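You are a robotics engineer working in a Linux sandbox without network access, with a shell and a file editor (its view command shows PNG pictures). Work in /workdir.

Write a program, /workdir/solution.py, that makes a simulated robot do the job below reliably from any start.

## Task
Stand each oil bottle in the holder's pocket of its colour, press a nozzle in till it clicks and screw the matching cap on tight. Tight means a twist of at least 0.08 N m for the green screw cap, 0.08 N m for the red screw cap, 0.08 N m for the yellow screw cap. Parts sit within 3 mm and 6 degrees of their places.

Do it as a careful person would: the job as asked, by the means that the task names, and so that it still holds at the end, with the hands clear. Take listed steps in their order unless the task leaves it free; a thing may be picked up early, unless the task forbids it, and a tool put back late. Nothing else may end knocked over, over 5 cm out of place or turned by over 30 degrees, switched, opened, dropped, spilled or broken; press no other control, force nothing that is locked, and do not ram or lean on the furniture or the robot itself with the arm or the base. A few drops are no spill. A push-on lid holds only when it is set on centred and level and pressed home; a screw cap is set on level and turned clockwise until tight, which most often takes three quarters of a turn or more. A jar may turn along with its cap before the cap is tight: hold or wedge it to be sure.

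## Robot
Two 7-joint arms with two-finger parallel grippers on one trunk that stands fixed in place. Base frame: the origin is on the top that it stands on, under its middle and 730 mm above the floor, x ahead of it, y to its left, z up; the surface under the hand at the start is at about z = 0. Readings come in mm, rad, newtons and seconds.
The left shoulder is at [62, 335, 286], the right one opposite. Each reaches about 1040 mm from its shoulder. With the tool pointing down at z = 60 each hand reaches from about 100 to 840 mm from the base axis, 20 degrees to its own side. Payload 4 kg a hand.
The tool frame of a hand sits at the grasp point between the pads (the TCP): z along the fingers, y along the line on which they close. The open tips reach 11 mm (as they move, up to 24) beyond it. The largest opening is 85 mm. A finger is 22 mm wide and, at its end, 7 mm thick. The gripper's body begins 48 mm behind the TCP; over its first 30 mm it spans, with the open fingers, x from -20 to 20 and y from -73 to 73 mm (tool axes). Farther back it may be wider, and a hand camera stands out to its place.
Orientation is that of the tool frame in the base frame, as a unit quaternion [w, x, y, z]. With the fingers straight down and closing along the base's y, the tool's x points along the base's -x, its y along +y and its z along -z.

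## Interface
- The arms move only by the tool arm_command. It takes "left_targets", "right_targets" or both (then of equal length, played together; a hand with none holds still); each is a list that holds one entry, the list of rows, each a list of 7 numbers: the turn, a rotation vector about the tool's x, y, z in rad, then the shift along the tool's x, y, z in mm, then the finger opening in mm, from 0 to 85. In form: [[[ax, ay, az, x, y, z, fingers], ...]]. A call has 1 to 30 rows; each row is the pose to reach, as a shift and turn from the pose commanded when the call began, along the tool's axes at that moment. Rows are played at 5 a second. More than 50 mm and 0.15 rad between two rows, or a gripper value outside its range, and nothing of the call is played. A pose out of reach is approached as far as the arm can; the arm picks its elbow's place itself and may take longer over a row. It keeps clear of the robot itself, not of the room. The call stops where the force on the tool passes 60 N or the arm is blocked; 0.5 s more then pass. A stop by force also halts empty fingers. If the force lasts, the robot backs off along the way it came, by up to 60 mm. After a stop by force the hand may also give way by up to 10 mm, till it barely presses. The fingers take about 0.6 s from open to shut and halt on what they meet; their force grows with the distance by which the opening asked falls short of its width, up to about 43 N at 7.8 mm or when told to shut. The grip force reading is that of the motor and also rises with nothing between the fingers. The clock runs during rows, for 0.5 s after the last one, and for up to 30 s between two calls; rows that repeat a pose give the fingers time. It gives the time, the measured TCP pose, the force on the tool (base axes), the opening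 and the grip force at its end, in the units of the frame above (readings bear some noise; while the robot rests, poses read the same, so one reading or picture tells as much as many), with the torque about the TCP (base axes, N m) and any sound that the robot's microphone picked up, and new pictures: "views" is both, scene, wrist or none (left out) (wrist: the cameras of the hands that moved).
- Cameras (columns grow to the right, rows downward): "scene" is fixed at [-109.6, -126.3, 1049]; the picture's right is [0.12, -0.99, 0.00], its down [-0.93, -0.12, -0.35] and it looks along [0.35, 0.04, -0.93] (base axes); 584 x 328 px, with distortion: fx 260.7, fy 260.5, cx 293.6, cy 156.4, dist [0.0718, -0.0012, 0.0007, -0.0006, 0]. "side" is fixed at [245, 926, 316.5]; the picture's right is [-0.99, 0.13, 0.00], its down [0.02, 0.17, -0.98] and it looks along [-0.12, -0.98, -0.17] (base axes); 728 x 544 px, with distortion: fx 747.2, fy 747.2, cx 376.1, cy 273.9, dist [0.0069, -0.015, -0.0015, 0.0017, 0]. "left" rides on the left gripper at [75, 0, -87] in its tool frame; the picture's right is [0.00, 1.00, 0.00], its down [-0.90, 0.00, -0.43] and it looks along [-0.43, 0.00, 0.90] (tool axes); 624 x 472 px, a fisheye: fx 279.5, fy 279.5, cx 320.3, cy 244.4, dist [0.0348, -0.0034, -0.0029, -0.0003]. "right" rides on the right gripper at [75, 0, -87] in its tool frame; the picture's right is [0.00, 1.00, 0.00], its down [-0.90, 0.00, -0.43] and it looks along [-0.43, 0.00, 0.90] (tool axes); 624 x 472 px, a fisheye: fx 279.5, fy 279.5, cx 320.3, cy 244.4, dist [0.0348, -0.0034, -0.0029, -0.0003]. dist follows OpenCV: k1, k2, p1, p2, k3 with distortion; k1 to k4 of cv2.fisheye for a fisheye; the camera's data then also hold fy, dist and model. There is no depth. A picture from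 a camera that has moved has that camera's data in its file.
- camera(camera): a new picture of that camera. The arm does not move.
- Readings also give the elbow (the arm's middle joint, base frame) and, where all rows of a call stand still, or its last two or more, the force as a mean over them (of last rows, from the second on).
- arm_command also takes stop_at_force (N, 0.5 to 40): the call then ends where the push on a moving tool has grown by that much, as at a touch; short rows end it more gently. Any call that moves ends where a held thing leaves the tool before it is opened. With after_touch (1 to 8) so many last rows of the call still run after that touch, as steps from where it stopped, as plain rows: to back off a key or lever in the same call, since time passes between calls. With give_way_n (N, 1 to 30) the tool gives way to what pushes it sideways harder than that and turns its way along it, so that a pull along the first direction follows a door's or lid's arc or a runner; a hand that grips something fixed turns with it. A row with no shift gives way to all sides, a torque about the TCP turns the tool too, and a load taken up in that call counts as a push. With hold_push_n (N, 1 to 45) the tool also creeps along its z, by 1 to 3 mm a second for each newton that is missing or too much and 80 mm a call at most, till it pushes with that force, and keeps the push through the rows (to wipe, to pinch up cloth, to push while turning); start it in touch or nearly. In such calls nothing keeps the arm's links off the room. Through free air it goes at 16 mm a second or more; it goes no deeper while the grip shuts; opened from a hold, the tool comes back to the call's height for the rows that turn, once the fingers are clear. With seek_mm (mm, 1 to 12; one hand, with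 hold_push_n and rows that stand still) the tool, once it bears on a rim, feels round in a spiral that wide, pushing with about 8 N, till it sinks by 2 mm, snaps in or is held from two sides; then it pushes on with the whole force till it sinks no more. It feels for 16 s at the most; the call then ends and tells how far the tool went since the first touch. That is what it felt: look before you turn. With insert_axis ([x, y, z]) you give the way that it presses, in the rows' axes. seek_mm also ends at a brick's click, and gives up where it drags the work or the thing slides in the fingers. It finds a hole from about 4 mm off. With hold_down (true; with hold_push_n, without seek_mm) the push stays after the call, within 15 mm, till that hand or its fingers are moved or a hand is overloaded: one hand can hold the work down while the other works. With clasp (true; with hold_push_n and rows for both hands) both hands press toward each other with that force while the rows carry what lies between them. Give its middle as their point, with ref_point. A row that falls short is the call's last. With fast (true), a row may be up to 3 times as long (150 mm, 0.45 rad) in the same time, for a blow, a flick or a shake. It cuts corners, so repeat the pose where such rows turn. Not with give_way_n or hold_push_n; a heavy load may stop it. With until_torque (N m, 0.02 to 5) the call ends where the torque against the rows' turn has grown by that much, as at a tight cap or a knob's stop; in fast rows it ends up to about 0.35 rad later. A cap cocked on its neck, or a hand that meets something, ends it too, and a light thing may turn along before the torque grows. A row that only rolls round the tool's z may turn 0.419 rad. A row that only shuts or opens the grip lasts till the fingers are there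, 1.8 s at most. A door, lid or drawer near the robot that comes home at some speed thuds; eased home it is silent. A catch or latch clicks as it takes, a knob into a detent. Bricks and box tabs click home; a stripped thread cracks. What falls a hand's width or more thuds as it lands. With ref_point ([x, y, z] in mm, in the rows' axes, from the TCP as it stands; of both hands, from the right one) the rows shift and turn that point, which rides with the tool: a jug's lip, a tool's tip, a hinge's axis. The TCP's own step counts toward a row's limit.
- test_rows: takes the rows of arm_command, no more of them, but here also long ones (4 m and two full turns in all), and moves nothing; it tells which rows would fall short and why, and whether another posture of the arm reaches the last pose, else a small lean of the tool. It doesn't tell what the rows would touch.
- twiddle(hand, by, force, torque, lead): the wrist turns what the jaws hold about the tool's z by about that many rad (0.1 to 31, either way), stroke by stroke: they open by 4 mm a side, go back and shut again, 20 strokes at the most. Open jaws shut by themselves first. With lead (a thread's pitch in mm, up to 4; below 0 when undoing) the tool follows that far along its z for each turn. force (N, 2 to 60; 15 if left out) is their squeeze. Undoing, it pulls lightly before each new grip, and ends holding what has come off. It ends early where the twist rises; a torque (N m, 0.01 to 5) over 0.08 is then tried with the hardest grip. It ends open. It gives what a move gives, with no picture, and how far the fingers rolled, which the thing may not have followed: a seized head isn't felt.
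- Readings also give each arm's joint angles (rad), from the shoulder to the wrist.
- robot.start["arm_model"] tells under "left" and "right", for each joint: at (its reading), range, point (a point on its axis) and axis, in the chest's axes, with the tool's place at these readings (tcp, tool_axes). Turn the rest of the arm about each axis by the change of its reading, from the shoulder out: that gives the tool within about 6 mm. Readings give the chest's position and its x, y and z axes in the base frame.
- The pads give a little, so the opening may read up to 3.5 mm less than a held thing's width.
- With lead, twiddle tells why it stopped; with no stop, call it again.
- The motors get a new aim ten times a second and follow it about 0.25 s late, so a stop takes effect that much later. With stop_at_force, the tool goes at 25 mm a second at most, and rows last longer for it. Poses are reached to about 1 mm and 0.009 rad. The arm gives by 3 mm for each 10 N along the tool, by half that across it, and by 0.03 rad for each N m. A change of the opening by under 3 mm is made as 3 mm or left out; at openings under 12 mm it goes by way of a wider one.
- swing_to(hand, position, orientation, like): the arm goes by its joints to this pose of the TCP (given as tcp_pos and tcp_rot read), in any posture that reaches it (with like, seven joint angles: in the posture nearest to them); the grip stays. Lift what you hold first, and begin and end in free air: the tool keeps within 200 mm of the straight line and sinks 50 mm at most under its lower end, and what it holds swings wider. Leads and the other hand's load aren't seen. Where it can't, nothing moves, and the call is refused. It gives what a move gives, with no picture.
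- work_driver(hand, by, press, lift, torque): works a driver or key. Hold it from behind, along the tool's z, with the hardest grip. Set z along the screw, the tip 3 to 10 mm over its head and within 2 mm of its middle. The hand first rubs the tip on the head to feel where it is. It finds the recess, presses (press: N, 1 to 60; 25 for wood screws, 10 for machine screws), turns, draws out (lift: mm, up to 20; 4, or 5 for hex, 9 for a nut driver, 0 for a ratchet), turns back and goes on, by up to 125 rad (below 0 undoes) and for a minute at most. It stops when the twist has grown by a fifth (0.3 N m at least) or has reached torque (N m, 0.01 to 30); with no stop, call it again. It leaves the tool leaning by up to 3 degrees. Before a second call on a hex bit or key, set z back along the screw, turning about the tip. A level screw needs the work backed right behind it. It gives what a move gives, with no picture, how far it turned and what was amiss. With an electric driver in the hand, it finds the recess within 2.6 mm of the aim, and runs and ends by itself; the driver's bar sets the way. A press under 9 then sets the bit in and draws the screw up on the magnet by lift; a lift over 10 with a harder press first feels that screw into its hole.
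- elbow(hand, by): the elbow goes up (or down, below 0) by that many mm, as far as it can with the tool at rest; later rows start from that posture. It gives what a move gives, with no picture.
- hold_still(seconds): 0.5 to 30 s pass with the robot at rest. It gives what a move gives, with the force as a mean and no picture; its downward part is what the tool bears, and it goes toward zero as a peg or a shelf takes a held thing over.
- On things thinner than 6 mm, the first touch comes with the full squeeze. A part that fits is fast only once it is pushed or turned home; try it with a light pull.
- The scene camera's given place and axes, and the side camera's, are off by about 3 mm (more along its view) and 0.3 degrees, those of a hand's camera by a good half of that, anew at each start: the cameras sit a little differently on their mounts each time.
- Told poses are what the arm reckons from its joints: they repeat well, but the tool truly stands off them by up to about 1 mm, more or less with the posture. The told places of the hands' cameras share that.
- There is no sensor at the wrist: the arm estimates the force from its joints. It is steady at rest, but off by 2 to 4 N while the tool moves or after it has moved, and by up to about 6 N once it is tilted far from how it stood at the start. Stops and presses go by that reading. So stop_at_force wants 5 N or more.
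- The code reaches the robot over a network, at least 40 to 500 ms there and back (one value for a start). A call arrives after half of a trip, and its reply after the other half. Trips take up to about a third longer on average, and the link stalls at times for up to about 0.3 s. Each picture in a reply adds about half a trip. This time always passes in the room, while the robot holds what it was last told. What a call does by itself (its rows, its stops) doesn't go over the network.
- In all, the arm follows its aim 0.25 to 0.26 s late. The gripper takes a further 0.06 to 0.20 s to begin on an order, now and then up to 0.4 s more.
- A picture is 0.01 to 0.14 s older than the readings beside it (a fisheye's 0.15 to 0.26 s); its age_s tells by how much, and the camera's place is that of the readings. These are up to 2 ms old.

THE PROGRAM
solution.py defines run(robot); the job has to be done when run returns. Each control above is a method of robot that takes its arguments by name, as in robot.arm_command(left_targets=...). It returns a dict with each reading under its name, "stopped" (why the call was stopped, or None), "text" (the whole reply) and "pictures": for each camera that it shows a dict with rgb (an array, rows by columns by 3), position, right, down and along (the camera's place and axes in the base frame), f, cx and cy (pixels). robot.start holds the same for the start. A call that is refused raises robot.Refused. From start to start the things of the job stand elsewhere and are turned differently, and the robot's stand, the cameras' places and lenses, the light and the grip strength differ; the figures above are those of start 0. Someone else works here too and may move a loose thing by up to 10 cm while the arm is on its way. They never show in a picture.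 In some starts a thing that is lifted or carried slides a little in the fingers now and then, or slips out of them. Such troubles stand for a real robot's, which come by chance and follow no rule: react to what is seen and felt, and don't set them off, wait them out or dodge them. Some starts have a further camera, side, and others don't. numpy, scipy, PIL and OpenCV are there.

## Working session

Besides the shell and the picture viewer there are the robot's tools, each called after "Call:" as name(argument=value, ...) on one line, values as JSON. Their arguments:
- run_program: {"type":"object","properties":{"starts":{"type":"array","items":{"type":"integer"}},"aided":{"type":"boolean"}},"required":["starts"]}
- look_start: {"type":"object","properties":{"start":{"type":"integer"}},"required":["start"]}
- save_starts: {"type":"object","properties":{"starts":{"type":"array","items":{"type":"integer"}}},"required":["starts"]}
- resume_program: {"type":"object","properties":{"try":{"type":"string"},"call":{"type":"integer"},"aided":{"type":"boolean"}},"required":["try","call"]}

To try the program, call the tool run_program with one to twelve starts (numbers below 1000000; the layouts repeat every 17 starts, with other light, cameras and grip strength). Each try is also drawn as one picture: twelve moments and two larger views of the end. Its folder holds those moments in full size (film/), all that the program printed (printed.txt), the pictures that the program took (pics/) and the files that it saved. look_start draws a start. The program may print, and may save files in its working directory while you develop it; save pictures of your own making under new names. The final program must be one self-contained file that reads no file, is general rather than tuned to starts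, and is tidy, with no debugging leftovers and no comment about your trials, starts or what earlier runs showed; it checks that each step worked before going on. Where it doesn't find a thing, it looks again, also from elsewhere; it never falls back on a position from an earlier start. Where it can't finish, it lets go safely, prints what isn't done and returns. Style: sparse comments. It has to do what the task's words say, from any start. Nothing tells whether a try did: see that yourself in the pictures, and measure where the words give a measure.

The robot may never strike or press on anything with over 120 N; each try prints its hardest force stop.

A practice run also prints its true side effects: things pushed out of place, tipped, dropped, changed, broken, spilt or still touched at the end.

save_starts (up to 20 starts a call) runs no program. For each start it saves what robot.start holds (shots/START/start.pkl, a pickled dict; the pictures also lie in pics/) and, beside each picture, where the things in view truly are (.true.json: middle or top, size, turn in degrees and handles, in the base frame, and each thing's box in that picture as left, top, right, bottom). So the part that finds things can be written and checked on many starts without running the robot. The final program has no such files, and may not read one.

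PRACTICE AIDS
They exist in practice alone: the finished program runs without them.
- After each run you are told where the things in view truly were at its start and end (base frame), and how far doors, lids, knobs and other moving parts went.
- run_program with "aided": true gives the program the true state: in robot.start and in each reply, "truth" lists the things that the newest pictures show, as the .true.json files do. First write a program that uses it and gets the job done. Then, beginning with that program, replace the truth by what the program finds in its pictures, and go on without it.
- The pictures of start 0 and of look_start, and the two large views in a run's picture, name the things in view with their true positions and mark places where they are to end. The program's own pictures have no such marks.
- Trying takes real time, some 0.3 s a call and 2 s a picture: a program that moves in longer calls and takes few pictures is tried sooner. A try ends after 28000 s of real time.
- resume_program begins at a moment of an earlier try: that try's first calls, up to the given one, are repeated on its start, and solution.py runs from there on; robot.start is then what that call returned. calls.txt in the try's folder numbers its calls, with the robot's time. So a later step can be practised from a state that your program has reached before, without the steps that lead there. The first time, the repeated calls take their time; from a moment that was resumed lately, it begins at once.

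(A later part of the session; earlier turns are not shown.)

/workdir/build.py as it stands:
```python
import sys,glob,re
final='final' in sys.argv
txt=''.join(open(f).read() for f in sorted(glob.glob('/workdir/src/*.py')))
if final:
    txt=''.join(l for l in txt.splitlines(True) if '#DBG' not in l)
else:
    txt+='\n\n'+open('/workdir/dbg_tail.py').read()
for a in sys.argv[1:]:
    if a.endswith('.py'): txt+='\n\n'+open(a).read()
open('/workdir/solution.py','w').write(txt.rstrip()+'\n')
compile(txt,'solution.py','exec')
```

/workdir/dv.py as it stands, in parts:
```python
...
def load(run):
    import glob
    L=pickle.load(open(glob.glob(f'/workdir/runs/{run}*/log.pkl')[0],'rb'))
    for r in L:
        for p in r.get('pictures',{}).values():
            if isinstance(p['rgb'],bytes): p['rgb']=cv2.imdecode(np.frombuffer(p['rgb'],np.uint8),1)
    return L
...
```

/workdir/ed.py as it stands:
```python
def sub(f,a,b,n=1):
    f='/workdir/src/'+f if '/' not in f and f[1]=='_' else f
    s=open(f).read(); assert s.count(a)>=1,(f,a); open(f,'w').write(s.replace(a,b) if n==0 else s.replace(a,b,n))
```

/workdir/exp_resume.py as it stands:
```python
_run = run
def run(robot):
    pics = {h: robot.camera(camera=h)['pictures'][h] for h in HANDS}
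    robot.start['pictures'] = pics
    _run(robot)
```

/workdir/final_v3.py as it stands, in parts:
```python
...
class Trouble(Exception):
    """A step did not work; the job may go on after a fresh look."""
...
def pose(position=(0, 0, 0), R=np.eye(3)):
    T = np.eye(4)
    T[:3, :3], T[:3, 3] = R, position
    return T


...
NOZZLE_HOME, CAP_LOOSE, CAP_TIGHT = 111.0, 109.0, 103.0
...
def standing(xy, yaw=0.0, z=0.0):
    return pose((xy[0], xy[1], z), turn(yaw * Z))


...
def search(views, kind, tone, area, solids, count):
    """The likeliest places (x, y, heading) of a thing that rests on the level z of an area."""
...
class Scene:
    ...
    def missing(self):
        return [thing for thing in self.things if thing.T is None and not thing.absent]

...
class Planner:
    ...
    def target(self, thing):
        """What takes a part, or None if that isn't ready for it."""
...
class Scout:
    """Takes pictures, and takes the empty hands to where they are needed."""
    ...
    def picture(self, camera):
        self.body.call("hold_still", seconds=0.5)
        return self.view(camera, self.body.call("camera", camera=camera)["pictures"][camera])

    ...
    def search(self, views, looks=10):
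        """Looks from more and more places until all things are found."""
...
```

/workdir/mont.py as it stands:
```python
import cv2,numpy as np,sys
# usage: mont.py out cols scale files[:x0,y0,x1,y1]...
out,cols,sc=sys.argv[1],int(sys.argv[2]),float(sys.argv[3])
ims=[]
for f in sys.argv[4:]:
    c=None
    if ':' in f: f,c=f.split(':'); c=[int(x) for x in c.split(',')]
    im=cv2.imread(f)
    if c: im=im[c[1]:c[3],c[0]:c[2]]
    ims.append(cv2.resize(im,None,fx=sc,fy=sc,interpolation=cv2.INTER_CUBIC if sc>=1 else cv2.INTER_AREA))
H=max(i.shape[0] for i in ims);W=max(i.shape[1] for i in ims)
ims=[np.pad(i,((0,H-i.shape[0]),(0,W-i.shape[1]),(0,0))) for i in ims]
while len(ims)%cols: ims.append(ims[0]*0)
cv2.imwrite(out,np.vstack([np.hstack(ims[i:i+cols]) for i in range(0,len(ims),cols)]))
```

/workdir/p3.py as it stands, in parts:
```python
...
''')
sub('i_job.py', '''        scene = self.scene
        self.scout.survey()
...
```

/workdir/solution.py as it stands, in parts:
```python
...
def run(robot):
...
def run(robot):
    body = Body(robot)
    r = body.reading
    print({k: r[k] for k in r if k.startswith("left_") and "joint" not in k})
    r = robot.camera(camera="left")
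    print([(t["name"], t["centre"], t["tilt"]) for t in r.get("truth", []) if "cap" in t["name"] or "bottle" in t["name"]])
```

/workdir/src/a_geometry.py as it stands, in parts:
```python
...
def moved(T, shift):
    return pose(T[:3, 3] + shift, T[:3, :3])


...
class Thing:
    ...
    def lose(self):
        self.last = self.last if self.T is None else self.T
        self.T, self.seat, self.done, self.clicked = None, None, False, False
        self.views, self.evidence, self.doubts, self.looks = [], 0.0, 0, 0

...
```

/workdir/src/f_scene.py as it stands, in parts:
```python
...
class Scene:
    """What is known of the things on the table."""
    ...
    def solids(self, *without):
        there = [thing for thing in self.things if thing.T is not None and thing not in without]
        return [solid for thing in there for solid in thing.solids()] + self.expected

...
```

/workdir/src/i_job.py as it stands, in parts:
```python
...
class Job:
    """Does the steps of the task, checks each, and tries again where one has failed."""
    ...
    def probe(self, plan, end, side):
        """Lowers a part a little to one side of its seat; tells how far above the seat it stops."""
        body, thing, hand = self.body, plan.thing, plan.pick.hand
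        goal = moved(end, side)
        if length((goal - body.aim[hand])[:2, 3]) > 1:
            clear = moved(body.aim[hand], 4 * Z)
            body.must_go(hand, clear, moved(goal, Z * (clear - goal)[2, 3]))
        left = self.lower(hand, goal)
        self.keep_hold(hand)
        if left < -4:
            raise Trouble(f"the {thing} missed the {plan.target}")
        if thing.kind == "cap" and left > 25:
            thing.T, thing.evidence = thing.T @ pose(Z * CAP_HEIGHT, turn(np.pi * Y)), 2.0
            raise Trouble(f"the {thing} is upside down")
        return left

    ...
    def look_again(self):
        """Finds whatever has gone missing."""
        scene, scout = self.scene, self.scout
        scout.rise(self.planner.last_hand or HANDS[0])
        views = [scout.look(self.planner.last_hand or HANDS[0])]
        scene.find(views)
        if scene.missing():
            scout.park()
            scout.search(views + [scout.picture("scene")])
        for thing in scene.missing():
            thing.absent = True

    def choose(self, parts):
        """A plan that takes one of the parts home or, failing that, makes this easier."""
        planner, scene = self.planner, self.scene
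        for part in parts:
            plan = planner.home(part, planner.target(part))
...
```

```bash
cd /workdir && python3 - <<'EOF'
import glob,os,json
d='runs/038_start140'
calls=[l.split() for l in open(d+'/calls.txt')]
cams=[c for c in calls if c[3]=='camera']
pics=sorted(p for p in glob.glob(d+'/pics/*.json') if not os.path.basename(p).startswith('000'))
print(len(cams),len(pics))
for c,p in zip(cams,pics):
    if 350<int(c[0])<445: print(c[0],c[1],os.path.basename(p),[round(x) for x in json.load(open(p))['position']])
print(' '.join(f"{c[0]}:{c[1]}:{c[3][:5]}" for c in calls[375:430]))
EOF
tail -5 runs/039_start140/calls.txt; ls runs/039_start140/pics | tail -8
```

```text
118 118
351 654.7 394_left.json [296, -67, 312]
367 751.9 412_left.json [262, -230, 265]
372 757.1 417_left.json [261, -230, 136]
382 773.7 428_left.json [319, -105, 134]
389 790.4 436_left.json [37, -192, 207]
394 795.1 441_left.json [37, -191, 61]
405 810.0 453_left.json [37, -191, 203]
408 813.6 456_left.json [26, -193, 208]
413 818.4 461_left.json [25, -194, 61]
428 851.9 477_left.json [25, -194, 60]
435 862.2 484_left.json [374, 110, 282]
438 868.7 487_left.json [300, 254, 282]
441 878.8 490_left.json [229, -35, 282]
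443 880.1 492_left.json [229, -35, 282]
376:763.6:arm_c 377:766.4:arm_c 378:769.5:arm_c 379:771.1:arm_c 380:772.5:arm_c 381:773.6:hold_ 382:773.7:camer 383:774.2:test_ 384:775.8:arm_c 385:777.9:swing 386:781.2:swing 387:789.2:swing 388:790.3:hold_ 389:790.4:camer 390:792.1:arm_c 391:792.2:test_ 392:794.0:arm_c 393:795.1:hold_ 394:795.1:camer 395:796.2:arm_c 396:799.0:arm_c 397:800.6:arm_c 398:801.6:arm_c 399:803.3:arm_c 400:804.7:arm_c 401:807.3:hold_ 402:807.4:test_ 403:808.8:arm_c 404:809.9:hold_ 405:810.0:camer 406:812.4:swing 407:813.5:hold_ 408:813.6:camer 409:815.4:arm_c 410:815.5:test_ 411:817.3:arm_c 412:818.3:hold_ 413:818.4:camer 414:819.5:arm_c 415:822.5:arm_c 416:824.0:arm_c 417:825.0:arm_c 418:829.9:arm_c 419:833.0:arm_c 420:834.6:arm_c 421:841.2:arm_c 422:842.6:arm_c 423:845.8:arm_c 424:847.0:arm_c 425:849.3:arm_c 426:850.7:arm_c 427:851.8:hold_ 428:851.9:camer 429:852.3:test_ 430:853.9:arm_c
415 822.5 s arm_command
416 824.1 s arm_command
417 825.1 s arm_command
418 829.9 s arm_command
419 830.0 s camera
468_left.json
468_left.png
```

```bash
cd /workdir && cat > p4.py <<'EOF'
from ed import sub
sub('i_job.py', '''        if left < -4:
            raise Trouble(f"the {thing} missed the {plan.target}")
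''', '''        # A cap that has gone down this far is left there, since lifting it may take the bottle along.
        if left < -4 and thing.kind != "cap":
            raise Trouble(f"the {thing} missed the {plan.target}")
''')
sub('i_job.py', '''            scout.search(views + [scout.picture("scene")])
        for thing in scene.missing():
            thing.absent = True
''', '''            scout.search(views + [scout.picture("scene")])
        for thing in scene.missing():
            thing.absent = True
            # A cap that is nowhere to be seen may sit on its bottle; the pinch before screwing will tell.
            bottle = thing in scene.caps and self.planner.target(thing)
            if bottle:
                thing.T, thing.seat = bottle.T @ pose(CAP_LOOSE * Z), bottle
''')
EOF
python3 p4.py; cat > exp_capon.py <<'EOF'
_survey = Scout.survey
def survey(self):
    for p in self.scene.nozzles + self.scene.caps: p.absent = True
    _survey(self)
    sc = self.scene
    for b, n, c in zip(sc.bottles, sc.nozzles, sc.caps):
        n.absent = c.absent = False
        b.done = True
        n.T, n.seat, n.done = b.T @ pose(NOZZLE_HOME * Z), b, True
        if c.colour != "red":
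            c.T, c.seat, c.done = b.T @ pose(CAP_TIGHT * Z), b, True
        else:
            c.last = standing((150, -190))
Scout.survey = survey
EOF
python3 build.py exp_capon.py exp_resume.py; tail -2 runs/038_start140/calls.txt
python3 mont.py v/chk.png 4 0.65 runs/038_start144/pics/{401_right,408_right}.png runs/038_start162/pics/{250_left,258_left}.png runs/038_start1000/pics/{292_right,299_right}.png runs/038_start188/pics/{387_right,394_right}.png
```

```text
706 1616.7 s swing_to
707 1619.8 s swing_to
```

Call:
resume_program(try="038_start140", call=700, aided=true)

```text
start 140: the program ran to its end; ended at 1834 s after 58 calls; force stops 0; side effects: none; picture: runs/040_start140/film.png
truly, at the start (base frame, mm): amla oil bottle middle [86.0, 207.0, 59.0], turned 91.0 degrees; hibiscus oil bottle middle [298.0, 399.0, 59.0], turned -107.0 degrees; sesame oil bottle middle [389.0, 446.0, 59.0], turned -88.0 degrees; white nozzle middle [317.0, 63.0, 9.0], turned -44.0 degrees; green screw cap middle [387.0, -29.0, 14.0], turned 47.0 degrees; white nozzle middle [156.0, 151.0, 9.0], turned -164.0 degrees; red screw cap middle [142.0, -265.0, 14.0], turned 17.0 degrees; white nozzle middle [113.0, -189.0, 9.0], turned -114.0 degrees; yellow screw cap middle [99.0, -37.0, 14.0], turned 136.0 degrees; leaflet middle [548.0, 52.0, 133.0], turned -97.0 degrees; nozzle stand middle [305.0, -185.0, 7.0], turned -90.0 degrees
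truly, at the end (base frame, mm): amla oil bottle middle [260.0, 165.0, 67.0], turned 88.0 degrees; hibiscus oil bottle middle [260.0, 79.0, 67.0], turned -90.0 degrees; sesame oil bottle middle [260.0, -5.0, 67.0], turned -92.0 degrees; green screw cap middle [260.0, 165.0, 130.0], turned 29.0 degrees; red screw cap middle [134.0, -31.0, 14.0], turned 128.0 degrees; white nozzle middle [260.0, 79.0, 132.0], turned -15.0 degrees; yellow screw cap middle [260.0, -5.0, 130.0], turned -167.0 degrees; spare carton middle [350.0, -500.0, 100.0], turned -83.0 degrees
imensions (has 0, gufunc core with signature (n?,k),(k,m?)->(n?,m?) requires 1) | Traceback (most recent call last): | ValueError: matmul: Input operand 0 does not have enough dimensions (has 0, gufunc core with signature (n?,k),(k,m?)->(n?,m?) requires 1) | Not done: the green bottle has no nozzle clicked in; the green bottle has no cap screwed tight; the red bottle is not in its pocket; the red bottle has no nozzle clicked in; the red bottle has no cap screwed tight; the yellow bottle is not in its pocket; the yellow bottle has no nozzle clicked in; the yellow bottle has no cap screwed tight | real 532
```

View /workdir/v/chk.png

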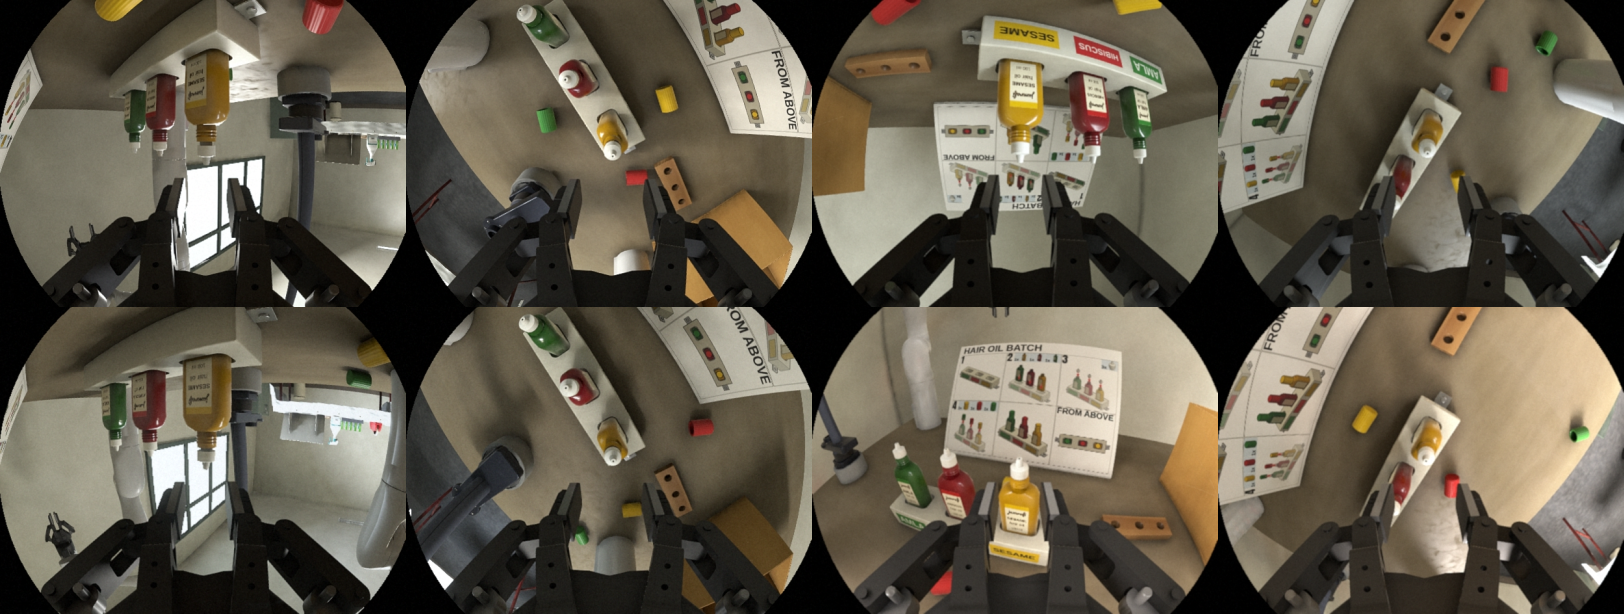

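```bash
cd /workdir && cat > exp_capon.py <<'EOF'
_set_on, _find, _ST = Job.set_on, Scene.find, {"blind": False, "red": False, "yellow": False}
def set_on(self, plan, end):
    c = plan.thing.colour
    if c == "green":
        print("TEST green: no touch")
        end = moved(end, 8 * Z)
    _set_on(self, plan, end)
    if c == "red" and not _ST["red"]:
        _ST["red"] = True
        print("TEST red: forgotten on its bottle")
        plan.thing.lose()
Job.set_on = set_on
_advance, _pinch = Job.advance, Job.pinch
def advance(self):
    sc = self.scene
    if all(n.done for n in sc.nozzles) and not _ST["yellow"]:
        _ST["yellow"] = _ST["blind"] = True
        print("TEST yellow: unseen on the table")
        sc.caps[2].lose(); sc.caps[2].absent = False
        _ST["keep"] = sc.caps[2].solids(sc.caps[2].last)
    return _advance(self)
def pinch(self, part, angles, least):
    try: return _pinch(self, part, angles, least)
    finally:
        if part is self.scene.caps[2]: _ST["blind"] = False
def find(self, views, things=None, *a, **k):
    things = [t for t in things or self.missing() if not (_ST["blind"] and t is self.caps[2])]
    if things: _find(self, views, things, *a, **k)
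Job.advance, Job.pinch, Scene.find = advance, pinch, find
EOF
python3 build.py exp_capon.py
```

```text
(no output)
```

Call:
run_program(starts=[142,143], aided=true)

```text
start 142: the program ran to its end; ended at 1092 s after 482 calls; force stops 0; side effects: none; picture: runs/041_start142/film.png
truly, at the start (base frame, mm): amla oil bottle middle [173.0, 358.0, 59.0], turned -47.0 degrees; hibiscus oil bottle middle [352.0, 428.0, 59.0], turned -27.0 degrees; sesame oil bottle middle [346.0, 310.0, 59.0], turned 70.0 degrees; white nozzle middle [173.0, -73.0, 9.0], turned 151.0 degrees; green screw cap middle [137.0, 129.0, 14.0], turned -162.0 degrees; white nozzle middle [75.0, -101.0, 9.0], turned -57.0 degrees; red screw cap middle [377.0, 19.0, 14.0], turned 91.0 degrees; white nozzle middle [251.0, -72.0, 9.0], turned 121.0 degrees; yellow screw cap middle [406.0, 110.0, 14.0], turned -133.0 degrees; leaflet middle [555.0, 110.0, 133.0], turned -87.0 degrees; nozzle stand middle [305.0, -135.0, 7.0], turned -90.0 degrees
truly, at the end (base frame, mm): amla oil bottle middle [260.0, 215.0, 67.0], turned -92.0 degrees; hibiscus oil bottle middle [261.0, 130.0, 67.0], turned -90.0 degrees; sesame oil bottle middle [260.0, 45.0, 67.0], turned 88.0 degrees; white nozzle middle [261.0, 130.0, 132.0], turned -97.0 degrees; green screw cap middle [260.0, 215.0, 130.0], turned -168.0 degrees; white nozzle middle [260.0, 45.0, 132.0], turned 27.0 degrees; red screw cap middle [261.0, 130.0, 130.0], turned 15.0 degrees; white nozzle middle [260.0, 215.0, 132.0], turned 30.0 degrees; yellow screw cap middle [260.0, 45.0, 130.0], turned -161.0 degrees; spare carton middle [350.0, -450.0, 100.0], turned -83.0 degrees
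TEST yellow: unseen on the table | the yellow cap is not on the yellow bottle; trying again | TEST green: no touch | TEST red: forgotten on its bottle | All three bottles are in place, plugged and capped. | real 700

start 143: the program ran to its end; ended at 1246 s after 528 calls; force stops 0; side effects: none; picture: runs/041_start143/film.png
truly, at the start (base frame, mm): amla oil bottle middle [337.0, 370.0, 59.0], turned 113.0 degrees; hibiscus oil bottle middle [349.0, 216.0, 59.0], turned 103.0 degrees; sesame oil bottle middle [173.0, 304.0, 59.0], turned 143.0 degrees; white nozzle middle [369.0, 291.0, 9.0], turned 29.0 degrees; green screw cap middle [195.0, 197.0, 14.0], turned -135.0 degrees; white nozzle middle [168.0, 81.0, 9.0], turned 69.0 degrees; red screw cap middle [371.0, 47.0, 14.0], turned 69.0 degrees; white nozzle middle [198.0, 6.0, 9.0], turned 26.0 degrees; yellow screw cap middle [395.0, 133.0, 14.0], turned 50.0 degrees; nozzle stand middle [305.0, -85.0, 7.0], turned -90.0 degrees; leaflet middle [543.0, 240.0, 133.0], turned -92.0 degrees
truly, at the end (base frame, mm): amla oil bottle middle [260.0, 265.0, 67.0], turned 88.0 degrees; hibiscus oil bottle middle [260.0, 180.0, 67.0], turned 88.0 degrees; sesame oil bottle middle [260.0, 95.0, 67.0], turned 89.0 degrees; white nozzle middle [260.0, 265.0, 132.0], turned -76.0 degrees; green screw cap middle [260.0, 265.0, 130.0], turned 86.0 degrees; white nozzle middle [260.0, 95.0, 131.0], turned -55.0 degrees; red screw cap middle [260.0, 180.0, 130.0], turned -180.0 degrees; white nozzle middle [260.0, 180.0, 132.0], turned -120.0 degrees; yellow screw cap middle [260.0, 95.0, 130.0], turned 27.0 degrees; spare carton middle [350.0, -400.0, 100.0], turned -83.0 degrees
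TEST yellow: unseen on the table | the yellow cap is not on the yellow bottle; trying again | TEST red: forgotten on its bottle | the green cap is not where it was; trying again | TEST green: no touch | All three bottles are in place, plugged and capped. | real 792
```

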